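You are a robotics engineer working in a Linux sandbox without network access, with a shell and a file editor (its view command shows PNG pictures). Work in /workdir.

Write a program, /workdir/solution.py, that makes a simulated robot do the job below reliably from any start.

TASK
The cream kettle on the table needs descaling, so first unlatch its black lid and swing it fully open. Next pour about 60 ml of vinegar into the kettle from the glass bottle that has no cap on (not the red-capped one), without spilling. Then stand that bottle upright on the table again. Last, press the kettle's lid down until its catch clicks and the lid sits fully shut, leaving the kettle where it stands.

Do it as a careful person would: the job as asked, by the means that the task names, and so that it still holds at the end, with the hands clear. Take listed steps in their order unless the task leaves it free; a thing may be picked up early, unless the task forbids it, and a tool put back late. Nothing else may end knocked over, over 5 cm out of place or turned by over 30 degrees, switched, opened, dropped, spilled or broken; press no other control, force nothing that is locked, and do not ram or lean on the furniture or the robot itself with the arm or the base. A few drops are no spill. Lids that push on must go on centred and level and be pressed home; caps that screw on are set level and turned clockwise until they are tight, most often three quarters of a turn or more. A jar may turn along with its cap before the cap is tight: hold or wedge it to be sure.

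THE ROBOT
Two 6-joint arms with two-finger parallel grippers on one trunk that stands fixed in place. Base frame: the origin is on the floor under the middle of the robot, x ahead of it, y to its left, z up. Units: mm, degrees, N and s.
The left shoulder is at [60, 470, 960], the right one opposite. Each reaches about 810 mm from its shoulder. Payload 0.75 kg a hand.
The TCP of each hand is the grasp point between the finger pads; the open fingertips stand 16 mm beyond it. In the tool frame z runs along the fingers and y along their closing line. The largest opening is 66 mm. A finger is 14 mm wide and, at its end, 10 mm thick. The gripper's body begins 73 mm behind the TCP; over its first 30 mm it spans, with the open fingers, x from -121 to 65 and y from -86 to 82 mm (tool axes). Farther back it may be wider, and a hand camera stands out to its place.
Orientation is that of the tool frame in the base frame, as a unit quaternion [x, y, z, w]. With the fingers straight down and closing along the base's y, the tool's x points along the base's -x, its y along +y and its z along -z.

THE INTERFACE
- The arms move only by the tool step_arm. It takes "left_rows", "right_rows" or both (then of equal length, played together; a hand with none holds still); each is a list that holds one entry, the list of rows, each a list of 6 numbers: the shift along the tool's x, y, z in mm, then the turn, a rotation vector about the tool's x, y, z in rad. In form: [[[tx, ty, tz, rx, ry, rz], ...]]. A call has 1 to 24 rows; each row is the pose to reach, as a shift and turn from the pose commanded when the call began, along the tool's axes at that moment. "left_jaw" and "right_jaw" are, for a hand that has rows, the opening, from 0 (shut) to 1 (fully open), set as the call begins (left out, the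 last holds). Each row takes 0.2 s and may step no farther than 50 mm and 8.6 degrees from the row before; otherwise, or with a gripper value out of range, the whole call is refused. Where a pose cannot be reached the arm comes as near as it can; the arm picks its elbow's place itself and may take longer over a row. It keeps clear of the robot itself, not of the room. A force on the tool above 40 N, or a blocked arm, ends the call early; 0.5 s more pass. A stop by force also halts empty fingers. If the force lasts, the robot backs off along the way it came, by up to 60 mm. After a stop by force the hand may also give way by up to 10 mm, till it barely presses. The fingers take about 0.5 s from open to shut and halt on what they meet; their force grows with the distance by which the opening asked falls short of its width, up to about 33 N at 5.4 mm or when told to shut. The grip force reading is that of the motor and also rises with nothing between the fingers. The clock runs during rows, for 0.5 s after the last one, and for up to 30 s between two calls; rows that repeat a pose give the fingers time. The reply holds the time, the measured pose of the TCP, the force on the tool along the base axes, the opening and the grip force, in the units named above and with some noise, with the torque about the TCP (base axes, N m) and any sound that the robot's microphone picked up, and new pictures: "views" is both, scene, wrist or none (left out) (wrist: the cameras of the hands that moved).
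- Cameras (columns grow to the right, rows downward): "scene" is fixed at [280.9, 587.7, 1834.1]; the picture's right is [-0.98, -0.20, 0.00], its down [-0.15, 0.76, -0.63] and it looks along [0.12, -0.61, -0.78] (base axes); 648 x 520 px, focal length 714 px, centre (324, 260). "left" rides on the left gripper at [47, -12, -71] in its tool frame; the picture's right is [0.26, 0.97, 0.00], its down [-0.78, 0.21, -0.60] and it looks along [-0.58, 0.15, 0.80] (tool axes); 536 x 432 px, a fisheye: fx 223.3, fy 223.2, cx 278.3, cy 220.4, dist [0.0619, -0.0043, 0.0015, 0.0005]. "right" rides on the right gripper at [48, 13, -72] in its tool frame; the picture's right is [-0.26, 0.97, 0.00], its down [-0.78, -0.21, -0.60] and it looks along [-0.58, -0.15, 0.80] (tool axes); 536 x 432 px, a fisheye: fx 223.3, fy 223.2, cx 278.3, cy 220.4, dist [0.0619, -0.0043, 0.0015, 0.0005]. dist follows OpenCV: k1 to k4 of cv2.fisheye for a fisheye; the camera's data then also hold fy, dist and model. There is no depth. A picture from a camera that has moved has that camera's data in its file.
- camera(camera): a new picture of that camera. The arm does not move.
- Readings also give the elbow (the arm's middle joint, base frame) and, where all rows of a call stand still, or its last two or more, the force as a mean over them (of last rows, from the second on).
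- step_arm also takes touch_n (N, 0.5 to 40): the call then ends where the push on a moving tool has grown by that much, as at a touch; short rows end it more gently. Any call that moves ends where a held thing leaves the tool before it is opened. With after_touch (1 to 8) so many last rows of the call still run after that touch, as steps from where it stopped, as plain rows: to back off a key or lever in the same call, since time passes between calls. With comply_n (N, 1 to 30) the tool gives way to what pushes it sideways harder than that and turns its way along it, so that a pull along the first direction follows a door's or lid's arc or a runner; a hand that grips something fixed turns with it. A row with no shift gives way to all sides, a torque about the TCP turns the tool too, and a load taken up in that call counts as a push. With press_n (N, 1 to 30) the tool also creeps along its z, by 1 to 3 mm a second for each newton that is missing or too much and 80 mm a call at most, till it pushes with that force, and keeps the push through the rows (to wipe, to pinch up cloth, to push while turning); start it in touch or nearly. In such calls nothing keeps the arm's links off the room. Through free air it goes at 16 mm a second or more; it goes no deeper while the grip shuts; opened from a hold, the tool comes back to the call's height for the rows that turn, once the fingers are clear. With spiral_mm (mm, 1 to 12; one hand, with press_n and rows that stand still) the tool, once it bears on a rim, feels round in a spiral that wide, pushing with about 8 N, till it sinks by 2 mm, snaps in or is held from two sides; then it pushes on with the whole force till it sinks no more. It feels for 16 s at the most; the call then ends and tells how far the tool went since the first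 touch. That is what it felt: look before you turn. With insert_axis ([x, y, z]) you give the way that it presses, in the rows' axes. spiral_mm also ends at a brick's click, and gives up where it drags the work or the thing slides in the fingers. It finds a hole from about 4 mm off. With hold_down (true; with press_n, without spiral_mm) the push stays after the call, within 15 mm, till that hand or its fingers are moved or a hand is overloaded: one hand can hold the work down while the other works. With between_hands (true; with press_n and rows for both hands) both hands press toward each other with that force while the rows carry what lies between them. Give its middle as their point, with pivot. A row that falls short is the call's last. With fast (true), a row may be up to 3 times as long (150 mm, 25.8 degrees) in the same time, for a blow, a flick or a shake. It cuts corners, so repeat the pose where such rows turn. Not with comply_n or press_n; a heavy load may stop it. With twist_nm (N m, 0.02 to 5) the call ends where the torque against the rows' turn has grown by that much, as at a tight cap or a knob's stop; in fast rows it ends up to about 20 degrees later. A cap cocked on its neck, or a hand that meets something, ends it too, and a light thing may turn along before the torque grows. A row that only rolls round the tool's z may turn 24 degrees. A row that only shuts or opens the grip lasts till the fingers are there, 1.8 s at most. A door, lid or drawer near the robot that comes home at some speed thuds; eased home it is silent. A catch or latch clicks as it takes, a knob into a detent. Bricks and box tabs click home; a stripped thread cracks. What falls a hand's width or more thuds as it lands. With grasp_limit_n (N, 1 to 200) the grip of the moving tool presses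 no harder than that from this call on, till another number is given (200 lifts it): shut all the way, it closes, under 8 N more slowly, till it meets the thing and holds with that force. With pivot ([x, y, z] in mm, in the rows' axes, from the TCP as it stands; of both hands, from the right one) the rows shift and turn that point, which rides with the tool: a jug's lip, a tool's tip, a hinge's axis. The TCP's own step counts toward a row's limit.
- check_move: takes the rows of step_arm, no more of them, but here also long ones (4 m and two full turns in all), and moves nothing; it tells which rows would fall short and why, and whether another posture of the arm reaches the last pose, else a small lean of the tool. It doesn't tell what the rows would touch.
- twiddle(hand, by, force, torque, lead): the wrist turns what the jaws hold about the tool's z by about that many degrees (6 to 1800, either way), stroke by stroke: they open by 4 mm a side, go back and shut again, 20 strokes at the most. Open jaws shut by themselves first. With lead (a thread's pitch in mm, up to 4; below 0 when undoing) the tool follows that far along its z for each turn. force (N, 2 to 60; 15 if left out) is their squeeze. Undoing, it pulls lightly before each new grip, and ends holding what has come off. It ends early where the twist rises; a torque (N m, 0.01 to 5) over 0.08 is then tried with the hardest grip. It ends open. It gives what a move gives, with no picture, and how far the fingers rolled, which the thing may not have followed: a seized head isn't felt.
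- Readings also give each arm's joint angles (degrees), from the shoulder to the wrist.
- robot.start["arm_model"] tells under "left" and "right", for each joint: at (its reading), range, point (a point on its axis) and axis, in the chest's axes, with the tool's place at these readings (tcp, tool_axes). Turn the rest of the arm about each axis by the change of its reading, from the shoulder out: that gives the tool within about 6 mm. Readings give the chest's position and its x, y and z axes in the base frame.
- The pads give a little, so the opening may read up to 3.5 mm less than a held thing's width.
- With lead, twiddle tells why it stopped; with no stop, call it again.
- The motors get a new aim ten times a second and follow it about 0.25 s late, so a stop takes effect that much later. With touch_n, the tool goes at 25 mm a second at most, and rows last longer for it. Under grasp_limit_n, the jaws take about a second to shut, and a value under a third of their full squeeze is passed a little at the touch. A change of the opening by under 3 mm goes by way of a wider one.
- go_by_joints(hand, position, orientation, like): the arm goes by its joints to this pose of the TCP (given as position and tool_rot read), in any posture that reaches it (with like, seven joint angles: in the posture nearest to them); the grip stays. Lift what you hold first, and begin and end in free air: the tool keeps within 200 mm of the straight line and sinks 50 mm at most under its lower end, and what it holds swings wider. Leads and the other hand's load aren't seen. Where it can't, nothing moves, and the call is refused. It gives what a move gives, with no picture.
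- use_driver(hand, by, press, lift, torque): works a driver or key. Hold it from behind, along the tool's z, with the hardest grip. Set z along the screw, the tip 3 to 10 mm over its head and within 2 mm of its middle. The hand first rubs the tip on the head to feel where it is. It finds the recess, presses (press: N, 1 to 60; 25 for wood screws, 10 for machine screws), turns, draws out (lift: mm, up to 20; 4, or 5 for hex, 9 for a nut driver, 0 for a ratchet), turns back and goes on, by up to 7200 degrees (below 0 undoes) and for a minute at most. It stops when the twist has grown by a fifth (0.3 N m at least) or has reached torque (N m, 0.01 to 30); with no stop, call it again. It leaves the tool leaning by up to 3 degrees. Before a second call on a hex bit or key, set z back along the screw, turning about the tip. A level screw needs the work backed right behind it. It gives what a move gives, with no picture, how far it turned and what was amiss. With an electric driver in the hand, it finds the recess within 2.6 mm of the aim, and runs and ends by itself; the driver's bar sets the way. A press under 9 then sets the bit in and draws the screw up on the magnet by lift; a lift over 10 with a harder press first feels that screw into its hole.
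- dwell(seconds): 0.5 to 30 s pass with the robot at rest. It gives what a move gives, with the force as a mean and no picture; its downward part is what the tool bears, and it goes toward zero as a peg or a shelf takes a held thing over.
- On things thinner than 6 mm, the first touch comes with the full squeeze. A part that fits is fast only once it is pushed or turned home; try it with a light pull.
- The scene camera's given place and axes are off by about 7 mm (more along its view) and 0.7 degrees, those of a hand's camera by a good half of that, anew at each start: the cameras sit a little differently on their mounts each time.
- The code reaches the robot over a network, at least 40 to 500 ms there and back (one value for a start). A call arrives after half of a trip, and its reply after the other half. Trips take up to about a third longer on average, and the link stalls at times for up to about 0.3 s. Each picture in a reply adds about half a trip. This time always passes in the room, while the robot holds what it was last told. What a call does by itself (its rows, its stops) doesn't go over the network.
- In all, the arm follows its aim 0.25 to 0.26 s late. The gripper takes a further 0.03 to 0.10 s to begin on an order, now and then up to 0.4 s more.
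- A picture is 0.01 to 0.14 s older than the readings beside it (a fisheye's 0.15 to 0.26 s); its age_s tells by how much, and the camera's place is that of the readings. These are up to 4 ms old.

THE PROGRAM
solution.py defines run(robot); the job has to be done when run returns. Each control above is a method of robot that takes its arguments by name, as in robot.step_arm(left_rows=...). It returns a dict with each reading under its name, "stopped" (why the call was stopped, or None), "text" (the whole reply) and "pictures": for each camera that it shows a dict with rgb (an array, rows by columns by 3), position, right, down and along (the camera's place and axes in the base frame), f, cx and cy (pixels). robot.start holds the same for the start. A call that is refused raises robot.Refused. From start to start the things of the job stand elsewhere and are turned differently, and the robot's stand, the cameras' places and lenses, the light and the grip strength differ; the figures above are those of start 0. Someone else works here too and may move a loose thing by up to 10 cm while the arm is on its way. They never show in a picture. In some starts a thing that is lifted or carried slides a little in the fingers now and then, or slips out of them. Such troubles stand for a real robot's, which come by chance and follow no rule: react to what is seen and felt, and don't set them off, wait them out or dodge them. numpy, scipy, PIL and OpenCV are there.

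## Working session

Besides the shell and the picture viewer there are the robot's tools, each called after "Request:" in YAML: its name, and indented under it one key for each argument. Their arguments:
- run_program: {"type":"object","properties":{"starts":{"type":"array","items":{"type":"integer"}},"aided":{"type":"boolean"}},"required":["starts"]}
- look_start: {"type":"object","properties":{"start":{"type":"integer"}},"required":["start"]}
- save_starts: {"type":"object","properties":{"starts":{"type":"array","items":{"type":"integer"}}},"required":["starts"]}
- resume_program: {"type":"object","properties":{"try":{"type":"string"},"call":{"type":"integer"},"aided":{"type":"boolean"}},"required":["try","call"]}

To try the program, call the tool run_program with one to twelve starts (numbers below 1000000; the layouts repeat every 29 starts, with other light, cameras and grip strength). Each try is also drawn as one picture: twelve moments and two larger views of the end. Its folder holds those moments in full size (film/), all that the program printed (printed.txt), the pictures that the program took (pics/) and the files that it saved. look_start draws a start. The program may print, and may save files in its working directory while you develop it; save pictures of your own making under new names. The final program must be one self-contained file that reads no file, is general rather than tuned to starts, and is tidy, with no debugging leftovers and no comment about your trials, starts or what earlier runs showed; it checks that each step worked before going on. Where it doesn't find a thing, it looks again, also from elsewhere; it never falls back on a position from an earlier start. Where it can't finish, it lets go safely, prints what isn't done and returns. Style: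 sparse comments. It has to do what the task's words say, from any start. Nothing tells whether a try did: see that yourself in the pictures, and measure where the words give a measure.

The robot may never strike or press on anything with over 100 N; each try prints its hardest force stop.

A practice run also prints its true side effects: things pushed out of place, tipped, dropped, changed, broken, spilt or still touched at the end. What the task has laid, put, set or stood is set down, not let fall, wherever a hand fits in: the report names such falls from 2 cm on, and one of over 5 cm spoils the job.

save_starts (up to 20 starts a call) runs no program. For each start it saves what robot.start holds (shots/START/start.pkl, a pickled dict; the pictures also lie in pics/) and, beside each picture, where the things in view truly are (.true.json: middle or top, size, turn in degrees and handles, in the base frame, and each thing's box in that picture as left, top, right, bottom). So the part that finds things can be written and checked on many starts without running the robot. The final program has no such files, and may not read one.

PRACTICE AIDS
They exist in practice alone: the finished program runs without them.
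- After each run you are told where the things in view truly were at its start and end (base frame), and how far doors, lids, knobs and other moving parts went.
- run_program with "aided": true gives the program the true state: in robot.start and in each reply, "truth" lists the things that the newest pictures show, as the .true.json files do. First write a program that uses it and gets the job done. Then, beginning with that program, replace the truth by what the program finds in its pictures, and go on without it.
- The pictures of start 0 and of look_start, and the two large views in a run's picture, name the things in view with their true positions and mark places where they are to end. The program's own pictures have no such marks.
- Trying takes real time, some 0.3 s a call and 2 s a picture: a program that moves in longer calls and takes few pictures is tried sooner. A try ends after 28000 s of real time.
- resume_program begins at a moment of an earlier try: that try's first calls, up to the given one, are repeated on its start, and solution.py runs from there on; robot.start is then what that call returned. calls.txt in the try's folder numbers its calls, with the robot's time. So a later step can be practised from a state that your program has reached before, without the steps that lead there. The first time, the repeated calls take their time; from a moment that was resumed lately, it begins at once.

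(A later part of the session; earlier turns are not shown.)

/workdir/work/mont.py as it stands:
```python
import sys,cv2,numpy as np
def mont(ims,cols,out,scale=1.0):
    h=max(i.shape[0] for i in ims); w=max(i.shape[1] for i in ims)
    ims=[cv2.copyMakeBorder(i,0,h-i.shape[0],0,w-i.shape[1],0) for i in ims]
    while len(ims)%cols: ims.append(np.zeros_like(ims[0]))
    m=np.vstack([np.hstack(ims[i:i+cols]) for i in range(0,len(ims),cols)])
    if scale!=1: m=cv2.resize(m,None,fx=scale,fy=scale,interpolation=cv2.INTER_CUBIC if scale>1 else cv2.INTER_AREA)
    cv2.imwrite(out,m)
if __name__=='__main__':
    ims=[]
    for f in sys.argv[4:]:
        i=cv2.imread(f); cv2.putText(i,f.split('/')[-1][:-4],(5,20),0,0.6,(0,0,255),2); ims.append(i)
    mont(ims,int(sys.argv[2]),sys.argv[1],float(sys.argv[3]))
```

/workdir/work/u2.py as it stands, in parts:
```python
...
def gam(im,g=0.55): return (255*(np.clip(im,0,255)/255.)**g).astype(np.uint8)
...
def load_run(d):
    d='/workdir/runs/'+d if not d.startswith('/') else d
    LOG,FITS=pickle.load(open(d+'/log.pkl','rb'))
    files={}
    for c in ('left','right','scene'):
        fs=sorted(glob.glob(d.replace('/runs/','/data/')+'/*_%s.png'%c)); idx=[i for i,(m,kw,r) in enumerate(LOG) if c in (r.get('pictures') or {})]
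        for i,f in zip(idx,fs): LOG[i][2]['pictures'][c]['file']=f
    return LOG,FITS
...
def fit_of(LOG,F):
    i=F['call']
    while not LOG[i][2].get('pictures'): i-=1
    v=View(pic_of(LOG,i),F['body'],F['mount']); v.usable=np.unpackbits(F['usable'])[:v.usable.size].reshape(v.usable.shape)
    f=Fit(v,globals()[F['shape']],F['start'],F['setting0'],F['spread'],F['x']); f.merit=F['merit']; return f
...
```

```bash
cd /workdir; cat src/h_job.py; cat work/dev.py; cat work/build.sh work/keep.sh work/s.sh work/p.sh
```

```text
# ---- The job ----

WANTED_ML, ML_PER_MM = 60.0, math.pi * Bottle.bore ** 2 / 1000
ML_PER_DEGREE, BRIM_TILT = 14.0, 80.8
NEAR = np.array([4, 4, 4, 1.5, 1.5, 1.5, 0, 0, 0])


def need(plan, what):
    if not plan:
        raise Trouble('cannot reach ' + what)
    return plan


class Job:
    def __init__(self, robot):
        self.robot, self.arms = robot, {side: Arm(robot, side) for side in SHOULDER}
        self.world = World({side: arm.lens for side, arm in self.arms.items()})
        self.kettle, self.bottle = self.world.kettle, self.world.bottle
        self.located = self.opened = self.gauged = self.shut = self.parked = self.upset = False
        self.standing, self.full, self.poured, self.pours, self.tilt = True, None, 0.0, 0, None
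        self.pour_plan = self.gauge_plan = self.aimed = self.busy = self.stood = self.unladen = None
        self.way_back, self.poor_views = [], []

    def other(self, arm):
        return self.arms['left' if arm.side == 'right' else 'right']

    def others(self, arm):
        return self.world.whole_arm(self.other(arm).side, self.other(arm).q)

    def go(self, arm, q, **options):
        for last_try in (False, True):
            try:
                if options or np.abs(q - arm.q).max() > 2:
                    arm.run(timed(route(self.world, arm.side, arm.q, q, self.others(arm))), **options)
                return
            except Astray:
                if last_try:
                    raise

    def park(self):
        for arm in sorted(self.arms.values(), key=lambda arm: -arm.at[2, 3]):
            if arm.side != self.world.holder:
                self.go(arm, arm.home)

    # Looking

    def scene(self):
        return View(self.robot.camera(camera='scene')['pictures']['scene'])

    def views(self):
        """Pictures of the table, from more and more places."""
        yield self.scene()
        for x, y, z, azimuth, dip in ((300, 330, 1240, 35, 65), (330, 130, 1220, 50, 55), (200, 200, 1220, 10, 55)):
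            for arm in self.arms.values():
                sign = 1 if arm.side == 'left' else -1
                if not self.world.holder or arm.side != self.world.holder and y > 300:
                    self.go(arm, postures(arm.side, pose(tool_axes(-sign * azimuth, dip), [x, sign * y, z]))[0])
                    yield arm.look()
                    self.go(arm, arm.home)
            yield self.scene()

    def locate(self):
        missing = [self.kettle] + [self.bottle] * (not self.world.holder)
        for view in self.views():
            for thing in missing[:]:
                if thing is self.kettle:
                    fit = find_kettle(view, thing.setting)
                    if merit(fit) < SURE or thing.seen[0, 3] < 1000:
                        fit = max(fit, find_kettle(view, OPEN - thing.setting), key=merit)
                else:
                    fit = find_bottle(view, thing.setting)
                show(fit, 'locate')
                if merit(fit) > SURE:
                    thing.place, thing.setting = fit.place, fit.setting0
                    missing.remove(thing)
            if not missing:
                self.located, self.standing = True, not self.world.holder
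                return self.park()
        raise Trouble('cannot find the ' + missing[0].shape.name)

    def unseen(self, arm, what):
        self.poor_views.append(arm.at[:3, 3])
        self.pour_plan = self.gauge_plan = None
        return Trouble('the %s hand cannot see the %s' % (arm.side, what))

    def sight(self, arm, thing):
        """The first look from a new posture. The thing may have been moved since it was last seen."""
        view, is_kettle = arm.look(), thing is self.kettle
        fit = Fit(view, thing.shape, thing.place, thing.setting, HAND_ERROR + [14, 14, 1.5 * is_kettle, 0]).search()
        show(fit, 'sight')
        if fit.merit < SURE:
            find = find_kettle if is_kettle else find_bottle
            fit = max(fit, find(view, thing.setting, thing.place[:2, 3] + [[-135], [135]]), key=merit)
            show(fit, 'wide')
        if is_kettle:
            other = Fit(view, Kettle, fit.place, OPEN - thing.setting, fit.spread, [*fit.x[:6], 0, 0, 0, 0])
            fit = max(fit, other.refine(), key=merit)
        if fit.merit < LIKELY:
            raise self.unseen(arm, thing.shape.name)
        thing.place, thing.seen = fit.place, view.body @ fit.held
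        if abs(fit.setting - thing.setting) > 40:
            thing.setting = OPEN - thing.setting
            raise Trouble('the lid is not as it was left')
        return fit

    def track(self, arm, thing, slack=1.0, needed=True):
        """Look again at a thing that this hand has just seen."""
        view = arm.look()
        fit = Fit(view, thing.shape, thing.seen, thing.setting, [*NEAR * slack, 0]).search()
        show(fit, 'track')
        if fit.merit > LEAST:
            thing.seen = view.body @ fit.held
        elif needed:
            raise Trouble('lost sight of the ' + thing.shape.name)
        return fit

    def close_in(self, arm, thing, target, stops):
        """Approach along the fingers, looking at each stop; target gives the pose so far short of the thing."""
        self.busy = arm
        for back in stops:
            arm.move(target(back), 10 if back < 30 else 20, within=1.5 if back < 30 else 3)
            self.track(arm, thing)
        if gap(arm.at, target(0))[0] > 2:
            arm.move(target(0), 8, within=2)

    def back_off(self, arm, opening, mm):
        arm.grip(opening)
        for step in (35, mm - 35):
            arm.move(leaned(arm.side, arm.at @ shift(0, 0, -step)), 12)
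        self.busy = None

    # The lid

    def take_knob(self):
        for _ in range(4):
            cost, (side, how, q) = need(plan_lid(self.world, self.kettle.setting, self.poor_views), 'the knob')
            trace('lid plan', cost, side, how)
            arm, before = self.arms[side], self.kettle.place
            self.go(self.other(arm), self.other(arm).home)
            self.go(arm, q, opening=KNOB_OPENING)
            self.sight(arm, self.kettle)
            plan = plan_lid(self.world, self.kettle.setting, self.poor_views, [(side, how)])
            if plan and plan[0] < cost + 8 and gap(before, self.kettle.place)[0] < 45:
                break
        else:
            raise Trouble('no steady way to the knob')
        grasp = knob_grasp(*how)
        self.close_in(arm, self.kettle, lambda back: at_knob(side, self.kettle.seen, grasp, self.kettle.setting, back),
                      (45, 22, 0))
        arm.grip(0, KNOB_GRIP)
        if not 17 < arm.opening < 28:
            raise Trouble('missed the knob')
        return arm, grasp

    def swing(self, arm, grasp, end):
        """Carry the knob round the hinge. The readings' angles are off, so the arc is laid on the upright kettle."""
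        kettle, start = self.kettle, self.kettle.setting
        knob = lid_frame(start) @ shift(*KNOB)
        K = shift(*(kettle.seen @ knob - kettle.place @ knob)[:3, 3]) @ kettle.place
        offset = inv(at_knob(arm.side, K, grasp, start)) @ arm.at
        for lids in np.array_split(np.linspace(start, end, math.ceil(abs(end - start) / 2) + 2)[1:], 1 + 3 * (start != end)):
            arm.glide([leaned(arm.side, at_knob(arm.side, K, grasp, lid) @ offset) for lid in lids])
            kettle.setting = min(lids[-1], OPEN)
            trace('swung', lids[-1].round(), arm.opening, truth('kettle lid').get('now'), [truth('kettle').get(k) for k in ('centre', 'yaw', 'tilt')])
            if arm.opening < 12:
                raise Trouble('the knob slipped')
        kettle.seen = arm.at @ inv(at_knob(arm.side, K, grasp, end)) @ K

    def let_go_of_knob(self, arm):
        """Returns the lid's angle as seen afterwards."""
        self.back_off(arm, KNOB_OPENING, 70)
        view = arm.look()
        fit = max((Fit(view, Kettle, self.kettle.seen, lid, [*NEAR * 1.5, 4]).search() for lid in (0.0, OPEN)), key=merit)
        show(fit, 'after')
        if fit.merit < LEAST:
            raise Trouble('cannot see the lid')
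        self.kettle.setting, self.located = fit.setting0, False
        return fit.setting

    def open_lid(self):
        arm, grasp = self.take_knob()
        self.swing(arm, grasp, SWING)
        arm.heard = ''
        if self.let_go_of_knob(arm) < OPEN - 8 or 'click' in arm.heard:
            raise Trouble('the lid did not stay open')
        self.opened = True
        self.park()

    def shut_lid(self):
        arm, grasp = self.take_knob()
        arm.heard, was_open = '', self.kettle.setting > 40
        self.swing(arm, grasp, 0.0)
        rest = arm.aim
        with contextlib.suppress(Overload):
            for depth in range(1, 13 if was_open else 7):
                clicked = 'click' in arm.heard
                arm.send([shift(0, 0, -3 * depth) @ rest] * 2)
                trace('press', depth, arm.at[:3, 3].round(1), arm.force, truth('kettle lid').get('now'))
                if clicked and depth >= 3:
                    break
        arm.send([arm.aim] * 2 + line(arm.aim, rest, 8), KNOB_OPENING)
        if self.let_go_of_knob(arm) > 3 or was_open and 'click' not in arm.heard:
            raise Trouble('the catch did not take')
        self.shut = True

    # The bottle

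    def take_bottle(self):
        world, bottle = self.world, self.bottle
        for _ in range(4):
            side = 'right' if plan_pick(world, 'right') else 'left'
            arm, before = self.arms[side], bottle.place
            azimuth, q = need(plan_pick(world, side), 'the bottle')[1]
            above = plan_overlook(world, side, azimuth, q, self.others(arm), self.poor_views)
            self.go(arm, need(above, 'a view of the bottle')[1], opening=66)
            if capped(self.sight(arm, bottle)):
                raise Trouble('that bottle has a cap on')
            if gap(before, bottle.place)[0] < 45:
                break
        azimuth, q = need(plan_pick(world, side), 'the bottle')[1]
        self.go(arm, q)
        self.track(arm, bottle, slack=1.7)
        self.close_in(arm, bottle, lambda back: at_bottle(bottle.seen, azimuth, back), (60, 30, 0))
        arm.grip(0)
        if not 52 < arm.opening < 62:
            raise Trouble('missed the bottle')
        self.track(arm, bottle, needed=False)
        world.load, world.holder = inv(arm.at) @ bottle.seen, side
        self.stood, self.unladen = bottle.seen, (arm.trim.copy(), arm.q)
        self.pour_plan = self.gauge_plan = self.aimed = self.busy = None
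        self.standing = False
        arm.trim += [0, -0.6, 0, 0, -0.3, 0]
        arm.move(shift(0, 0, 70) @ arm.at, 8)
        self.slid(arm)

    def slid(self, arm):
        """See whether the bottle has slid in the fingers, and allow for it."""
        if not 50 < arm.opening < 62:
            raise Trouble('the bottle is not in the fingers')
        view, was = arm.look(), self.world.load
        for _ in range(3):
            fit = Fit(view, Bottle, view.body @ self.world.load, -1, [6, 0, 4, 0, 5, 0, 0, 0, 0, 0]).search()
            mm, deg = gap(*(T @ shift(0, 0, GRIP_HEIGHT) for T in (fit.held, self.world.load)))
            show(fit, 'load')
            trace('slid', round(mm, 1), round(deg, 1))
            if fit.merit < LIKELY or mm < 3.5 and deg < 2:
                break
            self.world.load, self.gauge_plan = fit.held, None
        return self.world.load is not was

    def gauge(self):
        """Hold the bottle upright before the other hand's camera, and read how much has left it."""
        world, arm = self.world, self.arms[self.world.holder]
        watcher = self.other(arm)
        for _ in range(3):
            self.gauge_plan = self.gauge_plan or plan_gauge(world, arm.side, watcher.side, self.poor_views)
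            holding, watching = need(self.gauge_plan, 'a view of the vinegar')[1]
            self.go(arm, holding)
            if not self.slid(arm):
                break
        self.go(watcher, watching)
        view, B = watcher.look(), arm.at @ world.load
        view = view.about(B @ shift(0, 0, 90), view.body @ view.mount)
        fit = Fit(view, Bottle, B, -1, [12, 12, 12, 3, 3, 0, 0, 0, 0, 0]).search()
        level = vinegar_level(fit)
        show(fit, 'gauge', level)
        if fit.merit < SURE or level is None or level > self.bottle.setting + 6:
            raise self.unseen(watcher, 'vinegar')
        self.full, self.bottle.setting, self.gauged = self.full or level, level, True
        self.poured = (self.full - level) * ML_PER_MM
        trace('GAUGED %.1f mm, %.1f ml after tilt' % (level, self.poured), self.tilt)

    def take_aim(self, arm, watcher):
        """The other hand sees the bottle and the kettle together, which tells where the kettle is for this arm."""
        view, K, B = watcher.look(), self.kettle.place, arm.at @ self.world.load
        kettle = Fit(view, Kettle, self.kettle.seen, OPEN, [*NEAR, 0]).search()
        expected = K @ inv(self.aimed) @ B
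        view = view.about(expected @ shift(0, 0, 120), K @ inv(kettle.in_camera(kettle.x)))
        bottle = Fit(view, Bottle, expected, -1, [9, 9, 9, 2.5, 2.5, 0, 0, 0, 0, 0]).search()
        show(kettle, 'aim')
        show(bottle, 'aim')
        if min(kettle.merit, bottle.merit) < LIKELY:
            raise self.unseen(watcher, 'bottle over the kettle')
        trace('AIM tilt', round(math.degrees(math.acos(min(1, (inv(K) @ view.body @ bottle.held)[2, 2]))), 1), 'true', true_tilt())
        return B @ inv(view.body @ bottle.held) @ K

    def get_ready_to_pour(self, arm, watcher):
        """Post the other hand and see that the kettle is where the plan has it."""
        world, kettle = self.world, self.kettle
        for _ in range(4):
            if not self.pour_plan:
                how, qs = need(plan_pour(world, arm.side, arm.q), 'the kettle with the bottle')[1]
                watch = plan_watch(world, arm.side, watcher.side, how, qs, self.poor_views)
                self.pour_plan, self.aimed = (how, qs[0], need(watch, 'a view of the kettle')[1], kettle.place), None
                trace('pour plan', how, qs[0].round(), watch[0])
            how, q, watching, planned = self.pour_plan
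            self.go(watcher, watching)
            place, seen = kettle.place, kettle.seen
            self.sight(watcher, kettle)
            if self.aimed is not None and gap(seen, kettle.seen)[0] < 7:
                kettle.place = place
                return how, q
            self.aimed = None
            if gap(planned, kettle.place)[0] < 20:
                return how, q
            self.pour_plan = None
        raise Trouble('the kettle does not stay put')

    def pour(self):
        """Tip the bottle a little farther than last time, and let it run till it stops."""
        world, arm = self.world, self.arms[self.world.holder]
        watcher = self.other(arm)
        how, q = self.get_ready_to_pour(arm, watcher)
        fresh = self.aimed is None
        if fresh:
            self.aimed, self.tilt = self.kettle.place, BRIM_TILT + self.poured / ML_PER_DEGREE

        def tip(start, end, step):
            tilts = np.linspace(start, end, math.ceil(abs(end - start) / step) + 1)[1:]
            arm.glide([pouring(self.aimed, world.load, how, tilt) for tilt in tilts])
            self.way_back.append(arm.q)

        def aim():
            self.slid(arm)
            seen, lip = self.take_aim(arm, watcher), arm.at @ world.load @ shift(0, 0, 183)
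            miss = (lip - self.aimed @ inv(seen) @ lip)[:3, 3]
            trace('aim moves', miss.round(1), round(gap(seen, self.aimed)[1], 1))
            # Once pouring has begun the angles stay as they are, for each dose builds on the last one's tilt.
            self.aimed = seen if fresh else shift(*miss * np.clip(np.linalg.norm(miss) / 8 - 1, 0, 1)) @ self.aimed

        self.go(arm, q)
        if fresh:
            aim()
        arm.move(pouring(self.aimed, world.load, how, 0), 10)
        self.way_back = [arm.q]
        tip(0, 30, 5)
        tip(30, 55, 5)
        aim()
        tip(55, 72, 3)
        tip(72, 77, 2)
        aim()
        tip(76, 77, 1)
        lacking = WANTED_ML - self.poured
        self.tilt += min(lacking, max(18, 0.65 * lacking)) / ML_PER_DEGREE
        self.gauged, self.pours = False, self.pours + 1
        tip(77, self.tilt, 0.5)
        trace('POURING', round(self.tilt, 2), 'read', round(math.degrees(math.acos((inv(self.aimed) @ arm.at @ world.load)[2, 2])), 2), 'true', true_tilt())
        self.robot.dwell(seconds=5)
        tip(self.tilt, 74, 2)
        tip(74, 0, 5)
        self.way_back = []

    def stand_bottle(self):
        world, arm = self.world, self.arms[self.world.holder]
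        trim, q = self.unladen
        self.park()
        self.slid(arm)
        above = postures(arm.side, shift(0, 0, 60) @ self.stood @ inv(world.load))
        self.go(arm, nearest(need(above, 'the place of the bottle'), q))
        self.slid(arm)
        down = self.stood @ inv(world.load)
        arm.move(shift(0, 0, 14) @ down, 10, within=2)
        arm.move(down, 3)
        for share in (0.5, 1.0):
            arm.trim += share * (trim - arm.trim)
            arm.glide([shift(0, 0, -1.5) @ down], learn=0)
        for depth in (4, 7, 10):
            if arm.at[2, 3] > down[2, 3] + 1:
                arm.glide([shift(0, 0, -depth) @ down], learn=0)
        trace('set down', (arm.at - down)[:3, 3].round(1), truth('vinegar bottle'))
        self.bottle.seen, self.busy, world.holder = arm.at @ world.load, arm, None
        self.back_off(arm, 66, 90)
        self.track(arm, self.bottle)
        self.standing, self.located = True, False
        self.park()

    # The whole

    def enough(self):
        return self.gauged and self.poured > WANTED_ML - 6

    def recover(self):
        """Right the bottle or let go, and clear the view."""
        world, way, self.way_back = self.world, self.way_back[::-1], []
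        self.located = False
        if world.holder and self.arms[world.holder].opening < 45:
            self.busy, world.holder = self.arms[world.holder], None
        elif way:
            arm = self.arms[world.holder]
            start = np.abs(np.array(way) - arm.q).max(1).argmin()
            arm.run(timed([arm.q] + way[start + 1:] + way[-1:], 0.6))
        self.kettle.setting = OPEN * (self.kettle.setting > 75)
        if self.busy:
            arm, self.busy = self.busy, None
            self.back_off(arm, 66, 80)
        self.park()
        self.upset = False

    def leave(self):
        self.park()
        self.parked = True

    def next_step(self):
        if self.upset:
            return self.recover
        if self.shut or self.pours >= 9 and not self.enough():
            return None
        if not self.located:
            return self.locate
        if self.enough():
            return self.stand_bottle if self.world.holder else self.shut_lid
        if self.kettle.setting < 40:
            return self.stand_bottle if self.world.holder else self.open_lid
        if not self.world.holder:
            return self.take_bottle
        return self.pour if self.gauged else self.gauge

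    def last_step(self):
        if self.upset:
            return self.recover
        return self.stand_bottle if self.world.holder else None if self.parked else self.leave

    def work(self, choose, patience):
        while patience and choose():
            try:
                trace('STEP', choose().__name__)
                choose()()
            except Trouble as trouble:
                print('Trouble:', trouble)
                self.upset, patience = True, patience - 1

    def undone(self):
        checks = {'opening the lid': self.opened or self.pours, 'pouring (%.0f ml measured)' % self.poured: self.enough(),
                  'standing the bottle': self.standing, 'shutting the lid': self.shut, 'clearing the hands': self.parked}
        return [what for what, done in checks.items() if not done]


def run(robot):
    job = Job(robot)
    job.work(job.next_step, 8)
    job.work(job.last_step, 4)
    undone = job.undone()
    print('Not done: ' + ', '.join(undone) if undone else 'Done; poured about %.0f ml.' % job.poured)


import pickle, time
np.set_printoptions(suppress=True, linewidth=220)
LOG, SHOTS, CLOCK, FITS = [], [], [0], []
def trace(*a, quiet=False):
    quiet or _print('#%d %ds' % (len(LOG), CLOCK[0]), *a, file=_trace, flush=True)
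_print, _trace = print, open('trace.txt', 'w')
def print(*a):
    trace(*a); _print(*a)
def truth(name):
    for _, _, r in LOG[::-1]:
        for t in r.get('truth') or []:
            if t['name'] == name:
                return t
    return {}
COL=[(0,0,255),(0,200,0),(255,0,255),(255,128,0)]
def show(fit, text='', level=None):
    if not fit: return
    if level: fit=copy.copy(fit); fit.setting0=level
    v=fit.view; E=moved(fit.in_camera(fit.x),fit.outline()); uv,n=v.project(E); ok=v.shows(uv)
    im=(255*(v.rgb[:,:,::-1]/255.)**.75).astype(np.uint8); lo=np.array([0,0]); uv,n,E=uv[ok],n[ok],E[ok]
    if len(uv):
        lo=np.maximum(uv.min(0)-15,0).astype(int); hi=np.minimum(uv.max(0)+15,im.shape[1::-1]).astype(int); im=im[lo[1]:hi[1],lo[0]:hi[0]]
    sc=400/max(im.shape[:2]); im=cv2.resize(im,None,fx=sc,fy=sc,interpolation=cv2.INTER_CUBIC)
    for p,m,k in zip((uv-lo+.5)*sc-.5,n,E[:,KIND]):
        t=np.array([-m[1],m[0]])*2.2
        cv2.line(im,tuple(((p-t)*16).astype(int)),tuple(((p+t)*16).astype(int)),COL[int(k)],1,cv2.LINE_AA,4)
    im=cv2.copyMakeBorder(im,0,max(0,400-im.shape[0]),0,max(0,400-im.shape[1]),0)[:400,:400].copy()
    cv2.putText(im,'%d %s %.2f %.1f'%(len(LOG),text,fit.merit,fit.setting),(4,18),0,0.6,(0,0,255),2,cv2.LINE_AA)
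    SHOTS.append(im); FITS.append(dict(call=len(LOG)-1, tag=text, shape=fit.shape.__name__, body=v.body, mount=v.mount, start=fit.start, setting0=fit.setting0, spread=fit.spread, x=fit.x, merit=fit.merit, usable=np.packbits(v.usable), fisheye=v.dist is not None))
    trace('FIT', text, fit.shape.__name__, 'merit %.2f share %.2f support %.0f' % (fit.merit, fit.share, fit.support), 'x', fit.x.round(1), 'setting %.1f' % fit.setting, 'lid', truth('kettle lid').get('now'), truth('kettle').get('centre'), truth('kettle').get('yaw'), truth('kettle').get('tilt'), truth('vinegar bottle').get('centre'), truth('vinegar bottle').get('tilt'))
class Spy:
    def __init__(self, robot):
        self.robot, self.start, self.Refused = robot, robot.start, robot.Refused
        LOG.append(('start', {}, robot.start))
    def __getattr__(self, name):
        def call(**kw):
            r = getattr(self.robot, name)(**kw)
            LOG.append((name, kw, r)); CLOCK[0] = r.get('clock', CLOCK[0])
            if 'heard' in r['text']: trace('HEARD', [l for l in r['text'].split('\n') if 'heard' in l])
            return r
        return call
def true_tilt():
    t = truth('vinegar bottle')
    if not t: return None
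    h = t['foot_top_z'][1] - t['foot_top_z'][0]
    a = np.arange(t['tilt'] - 0.5, t['tilt'] + 0.51, 0.05); r = np.radians(a)
    return t['tilt'], h, round(float(a[np.abs(183 * np.abs(np.cos(r)) + 82 * np.sin(r) - h).argmin()]), 2), t['centre']
def scene_level(v):
    f = max((find_bottle(v, lv) for lv in (55, 80)), key=merit)
    return f and max((Fit(v, Bottle, f.place, lv, SCENE_ERROR + [3, 3, 0, 3]).refine((3, 3, 2, 2)) for lv in range(20, 90, 3)), key=merit)
_run = run
def run(robot):
    try:
        robot = Spy(robot); _run(robot)
        v = View(robot.camera(camera='scene')['pictures']['scene']); f = scene_level(v); f0 = scene_level(View(robot.start['pictures']['scene'])); show(f, 'final'); f and trace('FINAL scene level %.1f (%.2f) from %.1f: %.0f ml' % (f.setting, f.merit, f0.setting, (f0.setting - f.setting) * ML_PER_MM))
    finally:
        slim = lambda r: dict(r, pictures={c: dict(p, rgb=None) for c, p in (r.get('pictures') or {}).items()})
        pickle.dump(([(m, kw, slim(r)) for m, kw, r in LOG], FITS), open('log.pkl', 'wb'))
        for k in range(0, len(SHOTS), 20):
            ims = SHOTS[k:k + 20]; ims += [ims[0] * 0] * (-len(ims) % 5)
            cv2.imwrite('fits%d.jpg' % (k // 20), np.vstack([np.hstack(ims[i:i + 5]) for i in range(0, len(ims), 5)]))
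#!/bin/bash
cd /workdir && cat src/[a-y]_*.py work/dev.py "$@" > solution.py && python3 -m py_compile solution.py && python3 -m pyflakes solution.py 2>/dev/null
#!/bin/bash
# keep a copy of each run's pictures outside runs/
mkdir -p /workdir/data; for d in /workdir/runs/*/; do n=$(basename $d); if [ -d $d/pics ] && [ ! -d /workdir/data/$n ]; then mkdir /workdir/data/$n; cp $d/pics/*.png /workdir/data/$n/; fi; done
#!/bin/bash
# one-screen summary per try of a run
for d in $(ls -d /workdir/runs/$1_start* | sort -t t -k3 -n); do echo "== $(basename $d)"
grep -E "Trouble|STOPPED|Traceback|Error|Not done|FINAL" $(ls $d/trace.txt 2>/dev/null || ls $d/printed.txt) | cut -c1-150
grep -E "lid plan|pour plan" $(ls $d/trace.txt 2>/dev/null || ls $d/printed.txt) | sed -e 's/^#[0-9]* [0-9]*s //; s/\([0-9]\.[0-9]\)[0-9]*/\1/g; s/  */ /g' | tr '\n' ';'; echo
grep -E "GAUGED|POURING" $(ls $d/trace.txt 2>/dev/null || ls $d/printed.txt) | sed -e 's/.*GAUGED \([0-9.]*\) mm, \([-0-9.]*\) ml.*/[\1mm \2ml]/; s/.*POURING \([0-9.]*\) read [0-9.]* true ([0-9]*, [0-9.]*, \([0-9.]*\),.*/\1(\2)/; s/.*POURING \([0-9.]*\) .*/\1/' | tr '\n' ' '; echo
done
#!/bin/bash
# compact view of a run's trace: p.sh RUN width from to [all]
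d=/workdir/runs/$1; f=$(ls $d/trace.txt 2>/dev/null || ls $d/printed.txt)
awk -v a=${3:-0} -v b=${4:-9999} '/^#/{n=substr($1,2)+0} n>=a && n<=b' $f | { [ -n "$5" ] && cat || grep -v " run \(left\|right\) "; } | sed -e 's/share [0-9.]* //; s/  */ /g; s/\.0,/,/g; s/\.0\]/]/g; s/-0\. /0 /g; s/ 0\. / 0 /g; s/ 0\. / 0 /g' | cut -c1-${2:-200}
```

```bash
cd /workdir; cat work/u2.py work/k6.py work/v3.py work/t_plan2.py; ls runs | tail -30; ls data | tail -20; nproc
```

```text
import json,pickle,sys,glob,time,os
sys.path.insert(0,'/workdir/work')
from mont import mont
for _f in sorted(glob.glob('/workdir/src/[a-y]_*.py')): exec(compile(open(_f).read(),_f,'exec'))
np.set_printoptions(suppress=True, linewidth=200)
def start(i):
    s=pickle.load(open(f'/workdir/shots/{i}/start.pkl','rb')); t={}
    for c in ['left','right','scene']:
        for th in json.load(open(f'/workdir/shots/{i}/pics/000_{c}.true.json'))['things']: t[th['name']]=th
    return s,t
def tool(r,c): return pose(Rotation.from_quat(r[c+'_tool_rot']).as_matrix(),r[c+'_position'])
def gam(im,g=0.55): return (255*(np.clip(im,0,255)/255.)**g).astype(np.uint8)
def kpose(t):
    pv=np.array(t['kettle lid']['pivot'],float); k=np.array(t['kettle']['centre'],float)
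    h=heading(t['kettle']['yaw']); p=((pv-58*h)+(k-28*h))/2
    return pose(turn(UP,t['kettle']['yaw']),[p[0],p[1],820])
def bpose(t): c=t['vinegar bottle']['centre']; return shift(c[0],c[1],820)
COL=[(0,0,255),(0,200,0),(255,0,255),(255,128,0)]
def overlay(fit,size=480,g=0.75,text='',crop=True,pad=12):
    v=fit.view; E=moved(fit.in_camera(fit.x),fit.outline()); uv,n=v.project(E); ok=v.shows(uv)
    im=gam(v.rgb[:,:,::-1],g); lo=np.array([0,0]); uv,n,E=uv[ok],n[ok],E[ok]
    if crop and len(uv):
        lo=np.maximum(uv.min(0)-pad,0).astype(int); hi=np.minimum(uv.max(0)+pad,im.shape[1::-1]).astype(int); im=im[lo[1]:hi[1],lo[0]:hi[0]]
    sc=size/max(im.shape[:2]); im=cv2.resize(im,None,fx=sc,fy=sc,interpolation=cv2.INTER_CUBIC)
    for p,m,k in zip((uv-lo+.5)*sc-.5,n,E[:,KIND]):
        t=np.array([-m[1],m[0]])*2.2
        cv2.line(im,tuple(((p-t)*16).astype(int)),tuple(((p+t)*16).astype(int)),COL[int(k)],1,cv2.LINE_AA,4)
    cv2.putText(im,text,(4,16),0,0.5,(0,0,255),1,cv2.LINE_AA)
    return im
def trace(*a,quiet=False): quiet or print('   ',*a)
def show(*a): pass
from PIL import Image
def load_run(d):
    d='/workdir/runs/'+d if not d.startswith('/') else d
    LOG,FITS=pickle.load(open(d+'/log.pkl','rb'))
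    files={}
    for c in ('left','right','scene'):
        fs=sorted(glob.glob(d.replace('/runs/','/data/')+'/*_%s.png'%c)); idx=[i for i,(m,kw,r) in enumerate(LOG) if c in (r.get('pictures') or {})]
        for i,f in zip(idx,fs): LOG[i][2]['pictures'][c]['file']=f
    return LOG,FITS
def pic_of(LOG,i,c=None):
    ps=LOG[i][2]['pictures']; p=ps[c] if c else list(ps.values())[0]
    return dict(p,rgb=np.array(Image.open(p['file']).convert('RGB')))
def fit_of(LOG,F):
    i=F['call']
    while not LOG[i][2].get('pictures'): i-=1
    v=View(pic_of(LOG,i),F['body'],F['mount']); v.usable=np.unpackbits(F['usable'])[:v.usable.size].reshape(v.usable.shape)
    f=Fit(v,globals()[F['shape']],F['start'],F['setting0'],F['spread'],F['x']); f.merit=F['merit']; return f
def truth_at(LOG,i,name):
    for _,_,r in LOG[i::-1]:
        for t in r.get('truth') or []:
            if t['name']==name: return t
from u2 import *
for run in sys.argv[1:]:
    LOG,FITS=load_run(run); print(run); out=[]; last=None
    side='right'
    for i,(m,kw,r) in enumerate(LOG):
        if side+'_position' in r: rr=r
        Fs=[F for F in FITS if F['call']==i and F['tag']=='load']
        if not Fs: continue
        t=truth_at(LOG,i,'vinegar bottle'); at=tool(rr,side); c=apply(inv(at),t['centre'])
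        F=Fs[-1]; v=View.__new__(View); v.body=F['body']; v.mount=F['mount']; f=Fit(v,None,F['start'],F['setting0'],F['spread'],F['x']); h=f.held
        e=apply(h,[0,0,91.5])
        print('  %d t%.0f tilt %d true c in tool %s | est %s ang %.1f m %.2f op %.1f F %.0f'%(i,rr['clock'],t['tilt'],c.round(),e.round(),math.degrees(math.atan2(h[2,2],-h[0,2])),F['merit'],rr[side+'_opening'],rr[side+'_finger_force']))
from u2 import *
ims=[]
for run,calls in (('017_start7',(41,88,99,141)),('017_start8',(47,122)),('017_start5',(174,))):
    LOG,FITS=load_run(run)
    for c in calls:
        F=[F for F in FITS if F['call']==c and F['tag']=='load'][-1]; ims.append(overlay(fit_of(LOG,F),400,crop=False,text=run[4:]+' %d'%c))
LOG,FITS=load_run('017_start10'); F=[F for F in FITS if F['tag']=='gauge'][0]; ims.append(overlay(fit_of(LOG,F),400,crop=False,text='10 gauge'))
cv2.imwrite('v3.jpg',np.vstack([np.hstack(ims[i:i+4]) for i in range(0,len(ims),4)]),[1,92])
from u2 import *
home=np.array([0,-19.2,90.9,0,108.9,0.])
class R:
    def __init__(s,st): s.start=st
for i in (range(29) if len(sys.argv)<2 else map(int,sys.argv[1:])):
    s,t=start(i); J=Job(R(s)); W=J.world; W.kettle.place=kpose(t); W.bottle.place=bpose(t); t0=time.time()
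    W.kettle.setting=82; c=plan_pick(W,'right'); az,q=c[1]
    o=plan_overlook(W,'right',az,q,W.whole_arm('left',home),[]); 
    r0=[len(timed(route(W,'right',a,b,W.whole_arm('left',home)))) for a,b in ((home,o[1]),(o[1],q))]
    load=inv(at_bottle(np.eye(4),az)); W.holder,W.load='right',load
    g=plan_gauge(W,'right','left',[]); t1=time.time(); gr,gl=g[1]
    how,qs=plan_pour(W,'right',gr)[1]; wc,w=plan_watch(W,'right','left',how,qs,[]); t2=time.time(); out=[]
    for side,a,b,o in (('left',home,gl,gr),('left',gl,w,gr),('right',gr,qs[0],w),('right',qs[0],gr,w),('left',w,gl,gr),('left',gl,home,gr),('left',w,home,qs[0])):
        try: out.append(len(timed(route(W,side,a,b,W.whole_arm('left' if side=='right' else 'right',o)))))
        except Trouble: out.append(None)
    print(i,round(c[0]),r0,round(g[0]),gr.round(),gl.round(),how,qs[0].round(),round(wc),out,'t',round(t1-t0),round(t2-t1),round(time.time()-t2),flush=True)
004_start0
005_start9
006_start0
006_start9
007_start9
008_start9
009_start9
010_start9
011_start0
011_start9
012_start1
012_start10
012_start2
012_start3
013_start1
013_start3
014_start10
015_start1
015_start10
015_start4
015_start5
016_start5
017_start1
017_start10
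017_start11
017_start4
017_start5
017_start6
017_start7
017_start8
012_start1
012_start10
012_start2
012_start3
013_start1
013_start3
015_start1
015_start10
015_start4
015_start5
016_start5
017_start1
017_start10
017_start11
017_start4
017_start5
017_start6
017_start7
017_start8
2
```

```bash
cd /workdir/work; cat > v4.py <<'E'
from u2 import *
ims=[]
for run in ('017_start7','017_start8','017_start5','017_start6','017_start11','017_start1'):
    LOG,FITS=load_run(run); Fs=[F for F in FITS if F['tag']=='load']
    for F in (Fs[0],Fs[min(3,len(Fs)-1)]):
        f=fit_of(LOG,F); im=gam(f.view.rgb[:,:,::-1],.7); cv2.putText(im,run[4:],(4,16),0,0.6,(0,0,255),2); ims.append(cv2.resize(im,None,fx=.8,fy=.8,interpolation=cv2.INTER_AREA))
cv2.imwrite('v4.jpg',np.vstack([np.hstack(ims[i:i+4]) for i in range(0,len(ims),4)]),[1,92])
E
python3 v4.py; python3 k6.py 017_start8 017_start5 | cut -c1-150
```

```text
017_start8
  47 t136 tilt 1 true c in tool [6. 4. 1.] | est [ 4.  1. -6.] ang -11.3 m 0.44 op 56.8 F 32
  49 t150 tilt 6 true c in tool [ 6. -5.  2.] | est [13.  1. -5.] ang -12.6 m 0.42 op 55.8 F 29
  52 t167 tilt 11 true c in tool [8. 5. 3.] | est [18.  1. -3.] ang -8.4 m 0.40 op 55.7 F 29
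  55 t183 tilt 8 true c in tool [13. -5.  3.] | est [19.  1. -6.] ang -6.6 m 0.40 op 55.8 F 29
  65 t222 tilt 7 true c in tool [ 6. -4.  3.] | est [17.  1. -6.] ang -5.5 m 0.38 op 55.8 F 29
  70 t230 tilt 55 true c in tool [ 6. -7.  4.] | est [18.  1. -6.] ang -5.6 m 0.45 op 55.7 F 28
  74 t237 tilt 77 true c in tool [ 5. -8.  4.] | est [18.  1. -6.] ang -5.9 m 0.36 op 55.8 F 29
  83 t270 tilt 6 true c in tool [13. -4.  3.] | est [18.  1. -6.] ang -5.7 m 0.39 op 55.8 F 29
  96 t311 tilt 58 true c in tool [ 5. -7.  3.] | est [18.  1. -7.] ang -2.7 m 0.46 op 55.8 F 29
  100 t318 tilt 79 true c in tool [ 4. -8.  3.] | est [19.  1. -7.] ang -3.5 m 0.39 op 55.8 F 28
  109 t351 tilt 6 true c in tool [14. -4.  2.] | est [17.  1. -7.] ang -2.8 m 0.39 op 55.8 F 29
  122 t392 tilt 58 true c in tool [17. -7.  4.] | est [31.  1. -3.] ang -3.8 m 0.37 op 55.4 F 28
  126 t400 tilt 81 true c in tool [17. -9.  5.] | est [31.  1. -3.] ang -3.7 m 0.35 op 55.4 F 28
017_start5
  40 t139 tilt 2 true c in tool [ 6. 16.  1.] | est [-1.  1. -4.] ang -10.9 m 0.40 op 57.5 F 21
  42 t150 tilt 4 true c in tool [10.  9.  6.] | est [-2.  1. -6.] ang -9.5 m 0.39 op 57.5 F 21
  50 t180 tilt 5 true c in tool [-2. 10. -2.] | est [-0.  1. -4.] ang -11.3 m 0.37 op 57.5 F 21
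  55 t189 tilt 59 true c in tool [-10.   2.  -5.] | est [ 4.  1. -5.] ang -12.0 m 0.41 op 57.5 F 21
  59 t198 tilt 75 true c in tool [-10.  -1.  -7.] | est [ 3.  1. -4.] ang -12.2 m 0.46 op 57.5 F 21
  68 t234 tilt 6 true c in tool [ 7. 12.  5.] | est [ 4.  1. -5.] ang -11.9 m 0.37 op 57.5 F 21
  80 t274 tilt 53 true c in tool [-10.   3.  -5.] | est [ 4.  1. -5.] ang -11.7 m 0.41 op 57.5 F 21
  84 t282 tilt 75 true c in tool [-10.  -1.  -7.] | est [ 3.  1. -4.] ang -11.9 m 0.45 op 57.5 F 21
  93 t312 tilt 6 true c in tool [ 6. 13.  6.] | est [ 3.  1. -3.] ang -12.6 m 0.42 op 57.5 F 21
  105 t345 tilt 52 true c in tool [-8.  3. -3.] | est [ 6.  1. -5.] ang -16.1 m 0.40 op 57.3 F 21
  109 t353 tilt 74 true c in tool [-8. -2. -7.] | est [ 4.  1. -3.] ang -17.3 m 0.44 op 57.3 F 20
  118 t390 tilt 6 true c in tool [ 9. 12.  7.] | est [ 7.  1. -5.] ang -15.8 m 0.41 op 57.0 F 20
  130 t423 tilt 53 true c in tool [-6.  2. -3.] | est [ 6.  1. -3.] ang -16.0 m 0.41 op 56.1 F 18
  134 t431 tilt 75 true c in tool [-6. -3. -5.] | est [ 2.  1. -1.] ang -15.6 m 0.44 op 56.1 F 18
  144 t468 tilt 6 true c in tool [11. 12. 14.] | est [10.  1.  3.] ang -14.8 m 0.40 op 55.8 F 18
  146 t479 tilt 4 true c in tool [12. 12. 14.] | est [10.  1.  2.] ang -14.7 m 0.41 op 55.8 F 18
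  158 t512 tilt 52 true c in tool [-4.  2.  4.] | est [8. 1. 3.] ang -14.2 m 0.42 op 55.8 F 18
  162 t519 tilt 74 true c in tool [-3. -3.  6.] | est [6. 1. 9.] ang -18.2 m 0.45 op 55.8 F 18
  172 t559 tilt 4 true c in tool [15. 11. 20.] | est [12.  1.  9.] ang -19.7 m 0.47 op 55.8 F 18
  174 t568 tilt 4 true c in tool [20. 10. 21.] | est [16.  1. 10.] ang -19.9 m 0.47 op 55.8 F 17
  176 t576 tilt 5 true c in tool [20. 10. 22.] | est [15.  1. 10.] ang -19.5 m 0.48 op 55.8 F 18
  182 t592 tilt 5 true c in tool [20. 10. 21.] | est [15.  1. 10.] ang -19.8 m 0.47 op 55.8 F 17
  184 t599 tilt 1 true c in tool [18. 11. 17.] | est [15.  1. 11.] ang -19.9 m 0.48 op 55.8 F 18
```

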